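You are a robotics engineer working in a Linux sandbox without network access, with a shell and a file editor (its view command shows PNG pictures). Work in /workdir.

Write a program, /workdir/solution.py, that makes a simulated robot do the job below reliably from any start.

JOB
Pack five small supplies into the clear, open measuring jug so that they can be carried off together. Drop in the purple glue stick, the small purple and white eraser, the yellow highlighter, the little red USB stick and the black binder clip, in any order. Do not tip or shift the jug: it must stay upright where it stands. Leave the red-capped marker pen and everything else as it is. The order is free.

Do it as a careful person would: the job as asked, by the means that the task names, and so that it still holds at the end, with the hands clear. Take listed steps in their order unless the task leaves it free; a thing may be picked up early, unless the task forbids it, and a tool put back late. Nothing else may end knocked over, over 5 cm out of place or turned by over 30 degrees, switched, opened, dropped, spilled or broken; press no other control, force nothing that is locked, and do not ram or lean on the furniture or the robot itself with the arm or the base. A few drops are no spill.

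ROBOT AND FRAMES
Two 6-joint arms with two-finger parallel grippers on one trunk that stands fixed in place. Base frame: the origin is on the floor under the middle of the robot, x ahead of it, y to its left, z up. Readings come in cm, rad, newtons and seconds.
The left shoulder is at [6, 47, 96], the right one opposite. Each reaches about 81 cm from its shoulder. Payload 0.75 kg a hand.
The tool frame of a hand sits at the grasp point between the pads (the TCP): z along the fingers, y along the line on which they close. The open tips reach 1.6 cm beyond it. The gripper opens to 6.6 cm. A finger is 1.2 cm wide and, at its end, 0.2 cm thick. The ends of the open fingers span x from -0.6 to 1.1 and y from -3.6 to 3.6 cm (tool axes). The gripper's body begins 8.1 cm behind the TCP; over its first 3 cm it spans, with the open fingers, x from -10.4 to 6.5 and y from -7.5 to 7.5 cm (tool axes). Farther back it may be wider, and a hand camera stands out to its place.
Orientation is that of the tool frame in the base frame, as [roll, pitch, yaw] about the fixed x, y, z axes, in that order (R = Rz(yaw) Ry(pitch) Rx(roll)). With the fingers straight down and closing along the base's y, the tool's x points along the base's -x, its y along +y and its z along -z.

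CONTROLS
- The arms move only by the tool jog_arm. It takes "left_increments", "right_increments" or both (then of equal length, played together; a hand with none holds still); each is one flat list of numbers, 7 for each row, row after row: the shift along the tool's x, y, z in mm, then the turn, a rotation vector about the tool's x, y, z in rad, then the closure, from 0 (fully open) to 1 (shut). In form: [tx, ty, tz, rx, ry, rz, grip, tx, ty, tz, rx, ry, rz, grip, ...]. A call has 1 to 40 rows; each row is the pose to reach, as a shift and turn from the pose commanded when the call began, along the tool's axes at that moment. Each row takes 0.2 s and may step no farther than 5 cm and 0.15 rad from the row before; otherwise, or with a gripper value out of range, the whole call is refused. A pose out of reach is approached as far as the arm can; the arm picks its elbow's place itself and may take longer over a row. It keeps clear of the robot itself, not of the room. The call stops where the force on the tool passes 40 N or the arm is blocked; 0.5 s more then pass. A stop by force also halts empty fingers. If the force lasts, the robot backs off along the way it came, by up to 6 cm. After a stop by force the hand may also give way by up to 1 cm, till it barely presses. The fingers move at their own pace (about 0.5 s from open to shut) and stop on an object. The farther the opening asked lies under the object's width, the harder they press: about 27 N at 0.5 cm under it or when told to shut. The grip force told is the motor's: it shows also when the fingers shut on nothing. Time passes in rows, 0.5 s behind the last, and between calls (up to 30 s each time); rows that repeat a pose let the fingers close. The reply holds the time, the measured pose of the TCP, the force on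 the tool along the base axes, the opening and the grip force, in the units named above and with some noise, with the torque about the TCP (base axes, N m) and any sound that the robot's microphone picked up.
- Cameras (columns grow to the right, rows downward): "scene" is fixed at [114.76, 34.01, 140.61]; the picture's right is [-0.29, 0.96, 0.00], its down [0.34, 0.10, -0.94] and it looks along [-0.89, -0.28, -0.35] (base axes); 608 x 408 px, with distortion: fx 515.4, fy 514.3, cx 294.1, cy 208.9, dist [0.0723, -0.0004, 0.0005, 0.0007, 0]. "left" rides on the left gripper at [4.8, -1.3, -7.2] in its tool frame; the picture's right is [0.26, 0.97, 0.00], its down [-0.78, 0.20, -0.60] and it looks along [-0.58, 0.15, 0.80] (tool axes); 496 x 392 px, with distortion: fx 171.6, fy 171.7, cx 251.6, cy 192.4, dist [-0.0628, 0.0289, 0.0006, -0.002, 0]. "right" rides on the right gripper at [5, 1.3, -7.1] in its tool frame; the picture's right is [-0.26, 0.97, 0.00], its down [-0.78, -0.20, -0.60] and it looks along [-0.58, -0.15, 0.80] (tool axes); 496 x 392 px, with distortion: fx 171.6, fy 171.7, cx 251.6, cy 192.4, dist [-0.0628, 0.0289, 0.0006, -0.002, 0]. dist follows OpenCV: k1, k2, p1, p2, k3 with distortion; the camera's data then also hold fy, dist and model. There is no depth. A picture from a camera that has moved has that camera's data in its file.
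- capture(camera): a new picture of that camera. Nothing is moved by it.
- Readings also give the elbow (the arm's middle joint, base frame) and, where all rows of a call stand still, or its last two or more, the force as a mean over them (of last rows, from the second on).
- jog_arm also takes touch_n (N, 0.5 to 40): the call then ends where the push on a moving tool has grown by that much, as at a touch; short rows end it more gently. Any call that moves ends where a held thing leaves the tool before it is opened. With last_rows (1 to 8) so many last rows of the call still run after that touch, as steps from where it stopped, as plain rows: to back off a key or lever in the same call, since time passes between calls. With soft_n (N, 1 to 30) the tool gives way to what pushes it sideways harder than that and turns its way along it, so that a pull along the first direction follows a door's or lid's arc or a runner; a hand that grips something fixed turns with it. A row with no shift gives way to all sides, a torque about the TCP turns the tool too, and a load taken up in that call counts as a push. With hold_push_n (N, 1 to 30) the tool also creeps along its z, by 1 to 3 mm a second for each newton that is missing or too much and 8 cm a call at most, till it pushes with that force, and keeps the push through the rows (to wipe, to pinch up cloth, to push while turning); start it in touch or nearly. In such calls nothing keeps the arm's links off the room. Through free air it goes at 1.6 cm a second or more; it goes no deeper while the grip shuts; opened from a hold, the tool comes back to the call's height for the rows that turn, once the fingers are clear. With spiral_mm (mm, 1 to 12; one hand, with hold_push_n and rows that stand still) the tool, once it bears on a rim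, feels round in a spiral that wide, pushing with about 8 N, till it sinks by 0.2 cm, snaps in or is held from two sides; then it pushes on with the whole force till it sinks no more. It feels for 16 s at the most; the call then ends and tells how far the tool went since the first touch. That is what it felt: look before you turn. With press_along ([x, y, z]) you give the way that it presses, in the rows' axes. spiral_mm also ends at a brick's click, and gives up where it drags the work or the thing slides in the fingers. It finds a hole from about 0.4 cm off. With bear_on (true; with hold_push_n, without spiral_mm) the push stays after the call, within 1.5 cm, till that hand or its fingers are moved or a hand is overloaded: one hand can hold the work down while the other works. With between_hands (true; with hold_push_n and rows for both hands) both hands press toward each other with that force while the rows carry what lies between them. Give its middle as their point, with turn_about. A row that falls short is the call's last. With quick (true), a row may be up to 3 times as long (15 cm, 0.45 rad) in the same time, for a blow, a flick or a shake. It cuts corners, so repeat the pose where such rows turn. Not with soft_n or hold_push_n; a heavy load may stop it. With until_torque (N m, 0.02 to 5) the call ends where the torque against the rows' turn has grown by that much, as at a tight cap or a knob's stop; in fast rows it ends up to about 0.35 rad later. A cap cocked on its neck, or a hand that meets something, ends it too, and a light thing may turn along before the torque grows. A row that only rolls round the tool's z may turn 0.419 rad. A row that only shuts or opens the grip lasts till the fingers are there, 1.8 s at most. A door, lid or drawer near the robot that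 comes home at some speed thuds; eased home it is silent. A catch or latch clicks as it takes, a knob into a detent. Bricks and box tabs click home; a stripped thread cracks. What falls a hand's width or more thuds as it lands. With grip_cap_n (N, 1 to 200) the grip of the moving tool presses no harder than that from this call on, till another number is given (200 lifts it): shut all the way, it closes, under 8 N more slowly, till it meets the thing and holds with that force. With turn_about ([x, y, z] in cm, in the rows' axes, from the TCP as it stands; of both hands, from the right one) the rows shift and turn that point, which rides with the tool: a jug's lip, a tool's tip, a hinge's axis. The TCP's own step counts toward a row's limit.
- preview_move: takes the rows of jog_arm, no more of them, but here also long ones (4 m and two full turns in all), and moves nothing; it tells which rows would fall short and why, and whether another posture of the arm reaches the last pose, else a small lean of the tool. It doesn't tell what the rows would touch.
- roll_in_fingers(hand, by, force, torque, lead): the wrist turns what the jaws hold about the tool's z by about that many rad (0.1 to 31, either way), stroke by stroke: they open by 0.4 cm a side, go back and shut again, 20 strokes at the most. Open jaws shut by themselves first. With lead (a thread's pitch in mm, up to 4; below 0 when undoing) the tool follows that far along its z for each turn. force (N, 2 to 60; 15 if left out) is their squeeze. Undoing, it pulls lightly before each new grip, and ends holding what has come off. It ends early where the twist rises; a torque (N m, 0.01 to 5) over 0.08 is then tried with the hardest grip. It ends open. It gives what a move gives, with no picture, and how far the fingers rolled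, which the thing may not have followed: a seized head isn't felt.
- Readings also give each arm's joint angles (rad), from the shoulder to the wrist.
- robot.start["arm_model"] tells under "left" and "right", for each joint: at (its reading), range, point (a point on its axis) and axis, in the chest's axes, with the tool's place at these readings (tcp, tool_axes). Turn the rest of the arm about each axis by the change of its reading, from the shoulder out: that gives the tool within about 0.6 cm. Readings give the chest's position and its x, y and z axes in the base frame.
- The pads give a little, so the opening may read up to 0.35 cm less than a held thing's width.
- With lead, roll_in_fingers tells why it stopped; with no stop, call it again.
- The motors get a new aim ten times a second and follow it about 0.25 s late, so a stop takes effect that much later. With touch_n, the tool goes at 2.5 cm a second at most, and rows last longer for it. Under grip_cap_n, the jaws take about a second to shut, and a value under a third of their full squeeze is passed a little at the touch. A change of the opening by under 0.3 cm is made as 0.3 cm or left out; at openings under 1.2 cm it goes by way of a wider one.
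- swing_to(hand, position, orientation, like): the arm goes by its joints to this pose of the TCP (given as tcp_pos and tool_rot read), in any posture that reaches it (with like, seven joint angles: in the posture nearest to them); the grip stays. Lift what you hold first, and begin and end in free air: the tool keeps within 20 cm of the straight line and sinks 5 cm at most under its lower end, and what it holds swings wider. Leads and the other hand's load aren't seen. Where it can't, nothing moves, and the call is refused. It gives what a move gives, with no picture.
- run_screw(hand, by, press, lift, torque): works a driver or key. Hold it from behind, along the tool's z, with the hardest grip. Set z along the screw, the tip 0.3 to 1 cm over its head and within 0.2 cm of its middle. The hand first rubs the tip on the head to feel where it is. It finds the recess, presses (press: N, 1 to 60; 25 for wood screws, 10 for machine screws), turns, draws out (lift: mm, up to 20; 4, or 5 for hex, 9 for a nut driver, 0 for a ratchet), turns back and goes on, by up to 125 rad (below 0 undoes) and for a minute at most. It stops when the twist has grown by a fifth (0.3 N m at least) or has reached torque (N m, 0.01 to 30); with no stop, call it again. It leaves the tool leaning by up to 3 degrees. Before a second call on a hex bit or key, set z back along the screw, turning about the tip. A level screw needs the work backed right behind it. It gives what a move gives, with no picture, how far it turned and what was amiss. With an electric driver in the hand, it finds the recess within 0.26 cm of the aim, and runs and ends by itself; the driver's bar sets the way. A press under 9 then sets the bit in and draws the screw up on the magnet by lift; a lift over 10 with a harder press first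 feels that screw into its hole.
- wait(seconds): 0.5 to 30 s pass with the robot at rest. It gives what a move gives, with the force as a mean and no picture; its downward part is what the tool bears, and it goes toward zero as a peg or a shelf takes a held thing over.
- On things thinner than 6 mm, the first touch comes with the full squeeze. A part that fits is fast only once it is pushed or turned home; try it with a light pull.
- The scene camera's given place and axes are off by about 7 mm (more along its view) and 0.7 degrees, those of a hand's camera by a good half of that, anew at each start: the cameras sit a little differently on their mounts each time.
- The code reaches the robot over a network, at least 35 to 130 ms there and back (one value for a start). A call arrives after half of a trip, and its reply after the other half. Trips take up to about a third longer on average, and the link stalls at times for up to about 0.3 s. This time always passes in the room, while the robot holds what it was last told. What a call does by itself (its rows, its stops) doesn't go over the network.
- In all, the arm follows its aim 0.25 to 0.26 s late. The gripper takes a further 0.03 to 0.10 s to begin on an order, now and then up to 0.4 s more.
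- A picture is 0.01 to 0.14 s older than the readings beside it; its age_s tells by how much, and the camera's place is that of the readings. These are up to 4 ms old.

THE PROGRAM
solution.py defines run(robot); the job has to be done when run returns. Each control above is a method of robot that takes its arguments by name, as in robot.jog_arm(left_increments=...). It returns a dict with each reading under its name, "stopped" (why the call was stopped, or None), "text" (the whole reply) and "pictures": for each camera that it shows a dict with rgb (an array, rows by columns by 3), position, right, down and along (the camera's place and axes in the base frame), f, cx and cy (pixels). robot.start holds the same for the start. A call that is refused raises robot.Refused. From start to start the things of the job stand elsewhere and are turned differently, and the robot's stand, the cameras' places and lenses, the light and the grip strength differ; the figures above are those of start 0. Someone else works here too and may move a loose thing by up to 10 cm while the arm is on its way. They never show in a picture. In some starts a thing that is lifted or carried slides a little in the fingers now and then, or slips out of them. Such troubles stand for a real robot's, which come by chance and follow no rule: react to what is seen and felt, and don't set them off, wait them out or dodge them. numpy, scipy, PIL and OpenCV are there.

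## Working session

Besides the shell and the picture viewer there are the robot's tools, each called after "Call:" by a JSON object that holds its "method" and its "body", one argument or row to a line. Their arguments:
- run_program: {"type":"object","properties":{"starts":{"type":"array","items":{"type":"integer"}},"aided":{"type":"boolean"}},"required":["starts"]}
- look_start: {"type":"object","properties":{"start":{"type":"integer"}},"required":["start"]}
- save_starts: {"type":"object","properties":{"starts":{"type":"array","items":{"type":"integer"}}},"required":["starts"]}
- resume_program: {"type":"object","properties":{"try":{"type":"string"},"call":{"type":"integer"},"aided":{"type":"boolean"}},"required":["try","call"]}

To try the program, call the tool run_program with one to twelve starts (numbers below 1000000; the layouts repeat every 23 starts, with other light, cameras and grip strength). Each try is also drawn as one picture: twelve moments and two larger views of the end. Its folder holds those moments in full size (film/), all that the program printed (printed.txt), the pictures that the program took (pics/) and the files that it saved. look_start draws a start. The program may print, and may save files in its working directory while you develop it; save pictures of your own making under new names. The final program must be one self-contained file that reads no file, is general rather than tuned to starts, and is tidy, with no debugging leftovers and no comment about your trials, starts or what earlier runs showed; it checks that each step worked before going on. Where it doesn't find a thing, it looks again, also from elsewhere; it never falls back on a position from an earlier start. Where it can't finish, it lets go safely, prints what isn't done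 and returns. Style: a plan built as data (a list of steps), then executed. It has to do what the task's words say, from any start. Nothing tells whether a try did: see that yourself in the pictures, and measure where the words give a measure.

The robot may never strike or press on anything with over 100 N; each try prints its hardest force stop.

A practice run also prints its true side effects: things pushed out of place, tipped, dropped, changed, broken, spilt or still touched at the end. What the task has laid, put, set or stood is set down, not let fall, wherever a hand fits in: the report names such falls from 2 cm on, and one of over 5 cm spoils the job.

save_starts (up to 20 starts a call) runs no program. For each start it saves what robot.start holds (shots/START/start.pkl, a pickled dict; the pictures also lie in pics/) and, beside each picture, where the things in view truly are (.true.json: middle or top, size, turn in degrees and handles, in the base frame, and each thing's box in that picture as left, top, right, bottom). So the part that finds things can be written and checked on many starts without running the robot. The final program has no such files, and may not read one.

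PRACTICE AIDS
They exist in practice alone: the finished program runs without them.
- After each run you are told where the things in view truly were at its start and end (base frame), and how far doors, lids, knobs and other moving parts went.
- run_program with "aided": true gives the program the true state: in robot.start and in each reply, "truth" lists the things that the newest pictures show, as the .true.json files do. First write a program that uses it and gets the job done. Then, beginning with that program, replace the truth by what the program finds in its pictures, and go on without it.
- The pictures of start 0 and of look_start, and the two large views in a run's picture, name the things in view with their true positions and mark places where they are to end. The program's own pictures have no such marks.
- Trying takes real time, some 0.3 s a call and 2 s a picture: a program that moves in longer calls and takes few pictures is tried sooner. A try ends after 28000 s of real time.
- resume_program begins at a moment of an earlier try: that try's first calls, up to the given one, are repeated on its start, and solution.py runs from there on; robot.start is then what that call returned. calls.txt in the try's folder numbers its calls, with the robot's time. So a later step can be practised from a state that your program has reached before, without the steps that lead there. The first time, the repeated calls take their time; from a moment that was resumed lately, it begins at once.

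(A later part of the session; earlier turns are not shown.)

Call:
{"method": "run_program", "body": {
  "starts": [5,23,24,25,26,27,28,29,30,31,32,33],
  "aided": true
}}

```text
start 5: the program ran to its end; ended at 284 s after 203 calls; force stops 0; side effects: none; picture: runs/011_start5/film.png
truly, at the start (base frame, cm): glue stick middle [55.1, 15.3, 89.8], turned -168.0 degrees; measuring jug middle [41.0, 3.1, 92.2], turned 164.0 degrees; eraser middle [38.9, 16.5, 85.6], turned 135.0 degrees; highlighter middle [48.6, -10.4, 85.8], turned 162.0 degrees; usb stick middle [38.1, -12.7, 85.4], turned 171.0 degrees; binder clip middle [52.3, -23.4, 85.8], turned 85.0 degrees
truly, at the end (base frame, cm): glue stick middle [41.1, 3.1, 91.5], turned 149.0 degrees; measuring jug middle [41.0, 3.1, 92.2], turned 164.0 degrees; highlighter middle [42.6, 2.9, 89.9], turned 52.0 degrees; marker pen middle [44.0, 32.0, 85.9], turned 0.0 degrees
truly, parts that move: pen case lid turns from 0 (shut) to 100 (open) degrees: -0 at the start, -0 to -0 on the way, -0 at the end; pen case lid turns from 0 (shut) to 100 (open) degrees: -0 at the start, -0 to -0 on the way, -0 at the end; pen case lid turns from 0 (shut) to 100 (open) degrees: -0 at the start, -0 to -0 on the way, -0 at the end; pen button slides from 0 (shut) to 5 (open) mm: -0 at the start, -0 to -0 on the way, -0 at the end; emergency stop slides from 0 (shut) to 8 (open) mm: 0 at the start, 0 to 0 on the way, 0 at the end; main switch turns from 0 (shut) to 90 (open) degrees: 90 at the start, 90 to 90 on the way, 90 at the end
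hover: the binder clip lies otherwise than it did
All five supplies are in the jug.
calls [203, 284.0] cpu 16

start 23: the program ran to its end; ended at 288 s after 195 calls; force stops 0; side effects: none; picture: runs/011_start23/film.png
truly, at the start (base frame, cm): glue stick middle [52.4, 4.6, 89.8], turned -78.0 degrees; measuring jug middle [37.0, 2.2, 92.2], turned 82.0 degrees; eraser middle [35.3, 15.9, 85.6], turned -24.0 degrees; highlighter middle [49.6, -26.7, 85.8], turned 139.0 degrees; usb stick middle [33.3, -14.5, 85.4], turned -41.0 degrees; binder clip middle [39.0, -35.0, 85.8], turned 177.0 degrees; marker pen middle [44.0, 27.0, 85.9], turned 0.0 degrees
truly, at the end (base frame, cm): glue stick middle [37.8, -0.1, 91.5], turned -63.0 degrees; measuring jug middle [37.0, 2.2, 92.2], turned 82.0 degrees; highlighter middle [36.7, 1.0, 90.0], turned 62.0 degrees; marker pen middle [44.0, 27.0, 85.9], turned 0.0 degrees
truly, parts that move: pen case lid turns from 0 (shut) to 100 (open) degrees: -0 at the start, -0 to -0 on the way, -0 at the end; pen case lid turns from 0 (shut) to 100 (open) degrees: -0 at the start, -0 to -0 on the way, -0 at the end; pen case lid turns from 0 (shut) to 100 (open) degrees: -0 at the start, -0 to -0 on the way, -0 at the end; pen button slides from 0 (shut) to 5 (open) mm: -0 at the start, -0 to -0 on the way, -0 at the end; top drawer unit drawer slides from 0 (shut) to 455 (open) mm: 0 at the start, 0 to 0 on the way, 0 at the end; main switch turns from 0 (shut) to 90 (open) degrees: 90 at the start, 90 to 90 on the way, 90 at the end
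grip: the fingers did not get the highlighter
hover: the hand has no room at the USB stick
All five supplies are in the jug.
calls [195, 287.8] cpu 13

start 24: the program ran to its end; ended at 300 s after 216 calls; force stops 0; side effects: none; picture: runs/011_start24/film.png
truly, at the start (base frame, cm): glue stick middle [54.0, 20.9, 89.8], turned -159.0 degrees; measuring jug middle [41.0, -0.2, 92.2], turned -72.0 degrees; eraser middle [34.3, 24.5, 85.6], turned -83.0 degrees; highlighter middle [47.8, -30.7, 85.8], turned -61.0 degrees; usb stick middle [33.3, -24.2, 85.4], turned 129.0 degrees; binder clip middle [39.3, -22.6, 85.8], turned 177.0 degrees; marker pen middle [44.0, 27.0, 85.9], turned 0.0 degrees
truly, at the end (base frame, cm): glue stick middle [39.0, 1.1, 91.7], turned -172.0 degrees; measuring jug middle [41.0, -0.2, 92.2], turned -72.0 degrees; eraser middle [42.3, -0.6, 88.6], turned 141.0 degrees; highlighter middle [40.5, 1.6, 90.0], turned -122.0 degrees; usb stick middle [41.1, -0.8, 91.1], turned 66.0 degrees; binder clip middle [38.6, -0.4, 92.9], turned -54.0 degrees; marker pen middle [44.0, 27.0, 85.9], turned 0.0 degrees
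truly, parts that move: pen case lid turns from 0 (shut) to 100 (open) degrees: -0 at the start, -0 to -0 on the way, -0 at the end; pen case lid turns from 0 (shut) to 100 (open) degrees: -0 at the start, -0 to -0 on the way, -0 at the end; pen case lid turns from 0 (shut) to 100 (open) degrees: -0 at the start, -0 to -0 on the way, -0 at the end; pen button slides from 0 (shut) to 5 (open) mm: -0 at the start, -0 to -0 on the way, -0 at the end; main switch turns from 0 (shut) to 90 (open) degrees: 90 at the start, 90 to 90 on the way, 90 at the end
grip: the fingers did not get the highlighter
All five supplies are in the jug.
calls [216, 299.6] cpu 16

start 25: the program ran to its end; ended at 250 s after 175 calls; force stops 0; side effects: none; picture: runs/011_start25/film.png
truly, at the start (base frame, cm): glue stick middle [53.9, 25.2, 89.8], turned 132.0 degrees; measuring jug middle [39.2, 3.9, 92.2], turned 176.0 degrees; eraser middle [35.8, 18.0, 85.6], turned -47.0 degrees; highlighter middle [50.6, -22.3, 85.8], turned 54.0 degrees; usb stick middle [39.6, -17.3, 85.4], turned 29.0 degrees; binder clip middle [33.7, -24.3, 85.8], turned 75.0 degrees; marker pen middle [44.0, 32.0, 85.9], turned 0.0 degrees
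truly, at the end (base frame, cm): glue stick middle [40.3, 1.9, 90.5], turned 125.0 degrees; measuring jug middle [39.2, 3.9, 92.2], turned 176.0 degrees; highlighter middle [41.7, 3.8, 90.1], turned -104.0 degrees; binder clip middle [39.3, 7.4, 89.3], turned -165.0 degrees; marker pen middle [44.0, 32.0, 85.9], turned 0.0 degrees
truly, parts that move: pen case lid turns from 0 (shut) to 100 (open) degrees: -0 at the start, -0 to -0 on the way, -0 at the end; pen case lid turns from 0 (shut) to 100 (open) degrees: -0 at the start, -0 to -0 on the way, -0 at the end; pen case lid turns from 0 (shut) to 100 (open) degrees: -0 at the start, -0 to -0 on the way, -0 at the end; top drawer unit drawer slides from 0 (shut) to 455 (open) mm: 0 at the start, 0 to 0 on the way, 0 at the end; main switch turns from 0 (shut) to 90 (open) degrees: 90 at the start, 90 to 90 on the way, 90 at the end
All five supplies are in the jug.
calls [175, 250.2] cpu 12

start 26: the program ran to its end; ended at 297 s after 211 calls; force stops 0; side effects: none; picture: runs/011_start26/film.png
truly, at the start (base frame, cm): glue stick middle [56.1, 9.4, 89.8], turned -129.0 degrees; measuring jug middle [45.3, -5.4, 92.2], turned 3.0 degrees; eraser middle [55.0, 16.3, 85.6], turned 74.0 degrees; highlighter middle [58.7, -16.0, 85.8], turned -86.0 degrees; usb stick middle [40.2, -18.2, 85.4], turned 97.0 degrees; binder clip middle [41.7, -31.5, 85.8], turned 121.0 degrees; marker pen middle [49.0, 22.0, 85.9], turned 0.0 degrees
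truly, at the end (base frame, cm): glue stick middle [42.9, -5.4, 91.8], turned -166.0 degrees; measuring jug middle [45.3, -5.4, 92.2], turned 3.0 degrees; eraser middle [46.2, -7.9, 88.4], turned -130.0 degrees; highlighter middle [44.1, -5.5, 90.0], turned 46.0 degrees; usb stick middle [44.1, -7.8, 92.0], turned -121.0 degrees; binder clip middle [46.2, -4.5, 88.1], turned 163.0 degrees; marker pen middle [49.0, 22.0, 85.9], turned 0.0 degrees
truly, parts that move: pen case lid turns from 0 (shut) to 100 (open) degrees: -0 at the start, -0 to -0 on the way, -0 at the end; emergency stop slides from 0 (shut) to 8 (open) mm: 0 at the start, 0 to 0 on the way, 0 at the end; pen button slides from 0 (shut) to 5 (open) mm: -0 at the start, -0 to -0 on the way, -0 at the end; pen case lid turns from 0 (shut) to 100 (open) degrees: -0 at the start, -0 to -0 on the way, -0 at the end; pen case lid turns from 0 (shut) to 100 (open) degrees: -0 at the start, -0 to -0 on the way, -0 at the end
All five supplies are in the jug.
calls [211, 297.3] cpu 17

start 27: the program ran to its end; ended at 305 s after 213 calls; force stops 1, the hardest at 40 N; side effects: none; picture: runs/011_start27/film.png
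truly, at the start (base frame, cm): glue stick middle [43.7, 17.8, 89.8], turned 83.0 degrees; measuring jug middle [42.1, -1.4, 92.2], turned -4.0 degrees; eraser middle [44.2, 11.9, 85.6], turned 97.0 degrees; highlighter middle [48.8, -27.2, 85.8], turned 95.0 degrees; usb stick middle [38.3, -15.7, 85.4], turned 42.0 degrees; binder clip middle [40.4, -22.8, 85.8], turned -15.0 degrees; marker pen middle [44.0, 27.0, 85.9], turned 0.0 degrees
truly, at the end (base frame, cm): glue stick middle [39.2, -1.8, 91.5], turned 25.0 degrees; measuring jug middle [42.1, -1.4, 92.2], turned -4.0 degrees; highlighter middle [40.4, -0.9, 90.0], turned -121.0 degrees; binder clip middle [41.3, -3.4, 91.9], turned -12.0 degrees; marker pen middle [44.0, 27.0, 85.9], turned 0.0 degrees
truly, parts that move: pen case lid turns from 0 (shut) to 100 (open) degrees: -0 at the start, -0 to -0 on the way, -0 at the end; pen case lid turns from 0 (shut) to 100 (open) degrees: -0 at the start, -0 to -0 on the way, -0 at the end; pen case lid turns from 0 (shut) to 100 (open) degrees: -0 at the start, -0 to -0 on the way, -0 at the end; emergency stop slides from 0 (shut) to 8 (open) mm: 0 at the start, 0 to 0 on the way, 0 at the end; main switch turns from 0 (shut) to 90 (open) degrees: 90 at the start, 90 to 90 on the way, 90 at the end
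lift: stopped in row 5 (left hand): the held thing left the tool; the commanded pose is now the measured one
All five supplies are in the jug.
calls [213, 304.9] cpu 17

start 28: the program ran to its end; ended at 381 s after 257 calls; force stops 1, the hardest at 40 N; side effects: none; picture: runs/011_start28/film.png
truly, at the start (base frame, cm): glue stick middle [55.1, 15.3, 89.8], turned -168.0 degrees; measuring jug middle [41.0, 3.1, 92.2], turned 164.0 degrees; eraser middle [38.9, 16.5, 85.6], turned 135.0 degrees; highlighter middle [48.6, -10.4, 85.8], turned 162.0 degrees; usb stick middle [38.1, -12.7, 85.4], turned 171.0 degrees; binder clip middle [52.3, -23.4, 85.8], turned 85.0 degrees; marker pen middle [44.0, 32.0, 85.9], turned 0.0 degrees
truly, at the end (base frame, cm): glue stick middle [42.0, 3.5, 89.0], turned 97.0 degrees; measuring jug middle [41.0, 3.1, 92.2], turned 164.0 degrees; eraser middle [40.0, 1.6, 89.5], turned 116.0 degrees; highlighter middle [43.2, 2.0, 90.1], turned 37.0 degrees; usb stick middle [40.9, 4.4, 90.1], turned -83.0 degrees; marker pen middle [44.0, 32.0, 85.9], turned 0.0 degrees
truly, parts that move: pen case lid turns from 0 (shut) to 100 (open) degrees: -0 at the start, -0 to -0 on the way, -0 at the end; pen case lid turns from 0 (shut) to 100 (open) degrees: -0 at the start, -0 to -0 on the way, -0 at the end; pen case lid turns from 0 (shut) to 100 (open) degrees: -0 at the start, -0 to -0 on the way, -0 at the end; pen button slides from 0 (shut) to 5 (open) mm: -0 at the start, -0 to -0 on the way, -0 at the end; main switch turns from 0 (shut) to 90 (open) degrees: 90 at the start, 90 to 90 on the way, 90 at the end
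lift: stopped in row 5 (right hand): the held thing left the tool; the commanded pose is now the measured one
hover: the binder clip lies otherwise than it did
close_in: the binder clip is not where it was
grip: the fingers did not get the binder clip
All five supplies are in the jug.
calls [257, 380.9] cpu 19

start 29: the program ran to its end; ended at 265 s after 179 calls; force stops 0; side effects: none; picture: runs/011_start29/film.png
truly, at the start (base frame, cm): glue stick middle [56.3, 25.7, 89.8], turned -166.0 degrees; measuring jug middle [45.5, 6.8, 92.2], turned -126.0 degrees; eraser middle [31.5, 21.8, 85.6], turned 94.0 degrees; highlighter middle [43.3, -12.3, 85.8], turned -120.0 degrees; usb stick middle [34.8, -14.7, 85.4], turned 49.0 degrees; binder clip middle [49.3, -30.3, 85.8], turned -10.0 degrees; marker pen middle [44.0, 27.0, 85.9], turned 0.0 degrees
truly, at the end (base frame, cm): glue stick middle [46.4, 7.1, 91.4], turned -117.0 degrees; measuring jug middle [45.5, 6.8, 92.2], turned -126.0 degrees; eraser middle [44.3, 10.2, 88.4], turned 39.0 degrees; highlighter middle [46.8, 8.3, 89.7], turned 57.0 degrees; usb stick middle [47.2, 10.7, 88.0], turned 29.0 degrees; binder clip middle [44.5, 8.8, 92.5], turned 178.0 degrees; marker pen middle [44.0, 27.0, 85.9], turned 0.0 degrees
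truly, parts that move: pen case lid turns from 0 (shut) to 100 (open) degrees: -0 at the start, -0 to -0 on the way, -0 at the end; pen case lid turns from 0 (shut) to 100 (open) degrees: -0 at the start, -0 to -0 on the way, -0 at the end; pen case lid turns from 0 (shut) to 100 (open) degrees: -0 at the start, -0 to -0 on the way, -0 at the end; main switch turns from 0 (shut) to 90 (open) degrees: 90 at the start, 90 to 90 on the way, 90 at the end; emergency stop slides from 0 (shut) to 8 (open) mm: 0 at the start, 0 to 0 on the way, 0 at the end; pen button slides from 0 (shut) to 5 (open) mm: -0 at the start, -0 to -0 on the way, -0 at the end
All five supplies are in the jug.
calls [179, 264.8] cpu 12

start 30: the program ran to its end; ended at 272 s after 179 calls; force stops 0; side effects: none; picture: runs/011_start30/film.png
truly, at the start (base frame, cm): glue stick middle [54.5, 3.8, 89.8], turned -113.0 degrees; measuring jug middle [41.0, -7.9, 92.2], turned 3.0 degrees; eraser middle [33.3, 4.5, 85.6], turned -121.0 degrees; highlighter middle [52.4, -37.4, 85.8], turned -59.0 degrees; usb stick middle [46.1, -24.2, 85.4], turned 135.0 degrees; binder clip middle [37.7, -25.6, 85.8], turned -25.0 degrees; marker pen middle [44.0, 22.0, 85.9], turned 0.0 degrees
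truly, at the end (base frame, cm): glue stick middle [38.3, -7.6, 91.4], turned -98.0 degrees; measuring jug middle [40.9, -8.0, 92.2], turned 2.0 degrees; highlighter middle [40.0, -8.2, 90.0], turned -131.0 degrees; marker pen middle [44.0, 22.0, 85.9], turned 0.0 degrees
truly, parts that move: pen case lid turns from 0 (shut) to 100 (open) degrees: -0 at the start, -0 to -0 on the way, -0 at the end; pen case lid turns from 0 (shut) to 100 (open) degrees: -0 at the start, -0 to -0 on the way, -0 at the end; pen case lid turns from 0 (shut) to 100 (open) degrees: -0 at the start, -0 to -0 on the way, -0 at the end; emergency stop slides from 0 (shut) to 8 (open) mm: 0 at the start, 0 to 0 on the way, 0 at the end; pen button slides from 0 (shut) to 5 (open) mm: -0 at the start, -0 to -0 on the way, -0 at the end; main switch turns from 0 (shut) to 90 (open) degrees: 90 at the start, 90 to 90 on the way, 90 at the end
hover: the hand has no room at the USB stick
All five supplies are in the jug.
calls [179, 272.1] cpu 13

start 31: the program ran to its end; ended at 305 s after 198 calls; force stops 0; side effects: none; picture: runs/011_start31/film.png
truly, at the start (base frame, cm): glue stick middle [53.0, 14.2, 89.8], turned 152.0 degrees; measuring jug middle [39.6, 1.6, 92.2], turned -118.0 degrees; eraser middle [33.3, 20.3, 85.6], turned -99.0 degrees; highlighter middle [43.3, -23.7, 85.8], turned -35.0 degrees; usb stick middle [41.3, -13.0, 85.4], turned 179.0 degrees; binder clip middle [40.6, -34.3, 85.8], turned 166.0 degrees; marker pen middle [44.0, 32.0, 85.9], turned 0.0 degrees
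truly, at the end (base frame, cm): glue stick middle [40.2, 1.5, 91.0], turned 83.0 degrees; measuring jug middle [39.6, 1.6, 92.2], turned -118.0 degrees; eraser middle [38.0, 5.4, 88.5], turned -59.0 degrees; highlighter middle [40.9, 3.2, 89.7], turned 67.0 degrees; usb stick middle [38.0, 3.5, 88.2], turned 178.0 degrees; binder clip middle [40.9, 5.3, 88.4], turned -153.0 degrees; marker pen middle [44.0, 32.0, 85.9], turned 0.0 degrees
truly, parts that move: pen case lid turns from 0 (shut) to 100 (open) degrees: -0 at the start, -0 to -0 on the way, -0 at the end; pen case lid turns from 0 (shut) to 100 (open) degrees: -0 at the start, -0 to -0 on the way, -0 at the end; pen case lid turns from 0 (shut) to 100 (open) degrees: -0 at the start, -0 to -0 on the way, -0 at the end; pen button slides from 0 (shut) to 5 (open) mm: -0 at the start, -0 to -0 on the way, -0 at the end; main switch turns from 0 (shut) to 90 (open) degrees: 90 at the start, 90 to 90 on the way, 90 at the end
lift: stopped in row 5 (right hand): the held thing left the tool; the commanded pose is now the measured one
close_in: the highlighter is not where it was
All five supplies are in the jug.
calls [198, 304.5] cpu 14

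start 32: the program ran to its end; ended at 288 s after 193 calls; force stops 0; side effects: none; picture: runs/011_start32/film.png
truly, at the start (base frame, cm): glue stick middle [34.5, 12.1, 89.8], turned -138.0 degrees; measuring jug middle [41.7, -1.1, 92.2], turned -168.0 degrees; eraser middle [42.8, 21.5, 85.6], turned -95.0 degrees; highlighter middle [48.8, -16.7, 85.8], turned 69.0 degrees; usb stick middle [32.3, -20.4, 85.4], turned -126.0 degrees; binder clip middle [51.5, -28.7, 85.8], turned 32.0 degrees; marker pen middle [44.0, 27.0, 85.9], turned 0.0 degrees
truly, at the end (base frame, cm): glue stick middle [42.6, 0.0, 89.0], turned -124.0 degrees; measuring jug middle [41.7, -1.1, 92.2], turned -168.0 degrees; eraser middle [42.1, -3.3, 89.4], turned -22.0 degrees; highlighter middle [43.9, -1.3, 90.0], turned -135.0 degrees; usb stick middle [40.1, -0.7, 90.0], turned -84.0 degrees; binder clip middle [43.4, -0.4, 92.3], turned -46.0 degrees; marker pen middle [44.0, 27.0, 85.9], turned 0.0 degrees
truly, parts that move: pen case lid turns from 0 (shut) to 100 (open) degrees: -0 at the start, -0 to -0 on the way, -0 at the end; pen case lid turns from 0 (shut) to 100 (open) degrees: -0 at the start, -0 to -0 on the way, -0 at the end; pen case lid turns from 0 (shut) to 100 (open) degrees: -0 at the start, -0 to -0 on the way, -0 at the end; emergency stop slides from 0 (shut) to 8 (open) mm: 0 at the start, 0 to 0 on the way, 0 at the end; pen button slides from 0 (shut) to 5 (open) mm: -0 at the start, -0 to -0 on the way, -0 at the end; main switch turns from 0 (shut) to 90 (open) degrees: 90 at the start, 90 to 90 on the way, 90 at the end
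close_in: the highlighter is not where it was
hover: the binder clip does not show well from here
All five supplies are in the jug.
calls [193, 287.6] cpu 14

start 33: the program ran to its end; ended at 257 s after 176 calls; force stops 0; side effects: none; picture: runs/011_start33/film.png
truly, at the start (base frame, cm): glue stick middle [54.2, 17.4, 89.8], turned 115.0 degrees; measuring jug middle [36.7, -9.4, 92.2], turned -3.0 degrees; eraser middle [34.4, 9.2, 85.6], turned -19.0 degrees; highlighter middle [49.8, -33.1, 85.8], turned 52.0 degrees; usb stick middle [51.1, -22.5, 85.4], turned 72.0 degrees; binder clip middle [34.7, -40.2, 85.8], turned -169.0 degrees; marker pen middle [44.0, 22.0, 85.9], turned 0.0 degrees
truly, at the end (base frame, cm): glue stick middle [34.2, -9.2, 91.6], turned 94.0 degrees; measuring jug middle [36.7, -9.4, 92.2], turned -3.0 degrees; highlighter middle [35.6, -9.3, 90.0], turned -132.0 degrees; marker pen middle [44.0, 22.0, 85.9], turned 0.0 degrees
truly, parts that move: pen case lid turns from 0 (shut) to 100 (open) degrees: -0 at the start, -0 to -0 on the way, -0 at the end; pen case lid turns from 0 (shut) to 100 (open) degrees: -0 at the start, -0 to -0 on the way, -0 at the end; pen case lid turns from 0 (shut) to 100 (open) degrees: -0 at the start, -0 to -0 on the way, -0 at the end; pen button slides from 0 (shut) to 5 (open) mm: -0 at the start, -0 to -0 on the way, -0 at the end; main switch turns from 0 (shut) to 90 (open) degrees: 90 at the start, 90 to 90 on the way, 90 at the end; top drawer unit drawer slides from 0 (shut) to 455 (open) mm: 0 at the start, 0 to 0 on the way, 0 at the end
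All five supplies are in the jug.
calls [176, 257.1] cpu 12
```

```bash
cd /workdir; ls; ls dev dev/src; wc -l dev/src/*.py; ls runs 2>/dev/null | tail -30; ls -d */ 
```

```text
dev
pics
runs
shots
solution.py
start0
summ.py
dev:
aims.py
base.py
build.py
calls.py
drops.py
ed.py
fing.py
jugerr.py
kin.py
kin2.py
kin3.py
lag.py
lib.py
manh.py
marker.py
mc.py
mount.py
mounts.pkl
moves.py
off.py
pics.py
qual.py
recorder.py
replay.py
rot2.py
rot3.py
rots.pkl
slide.py
src
t1.py
t10.py
t11.py
t12.py
t13.py
t2.py
t3.py
t4.py
t5.py
t6.py
t7.py
t8.py
t9.py
t9b.py

dev/src:
a_base.py
b1_bench.py
b2_jug.py
b3_things.py
c_plan.py
d_job.py
  462 dev/src/a_base.py
   28 dev/src/b1_bench.py
   72 dev/src/b2_jug.py
  205 dev/src/b3_things.py
  189 dev/src/c_plan.py
  364 dev/src/d_job.py
 1320 total
009_start10
009_start11
009_start2
009_start3
009_start4
009_start5
009_start6
009_start7
009_start8
009_start9
010_start10
010_start11
010_start2
010_start3
010_start4
010_start5
010_start7
010_start8
011_start23
011_start24
011_start25
011_start26
011_start27
011_start28
011_start29
011_start30
011_start31
011_start32
011_start33
011_start5
dev/
pics/
runs/
shots/
start0/
```

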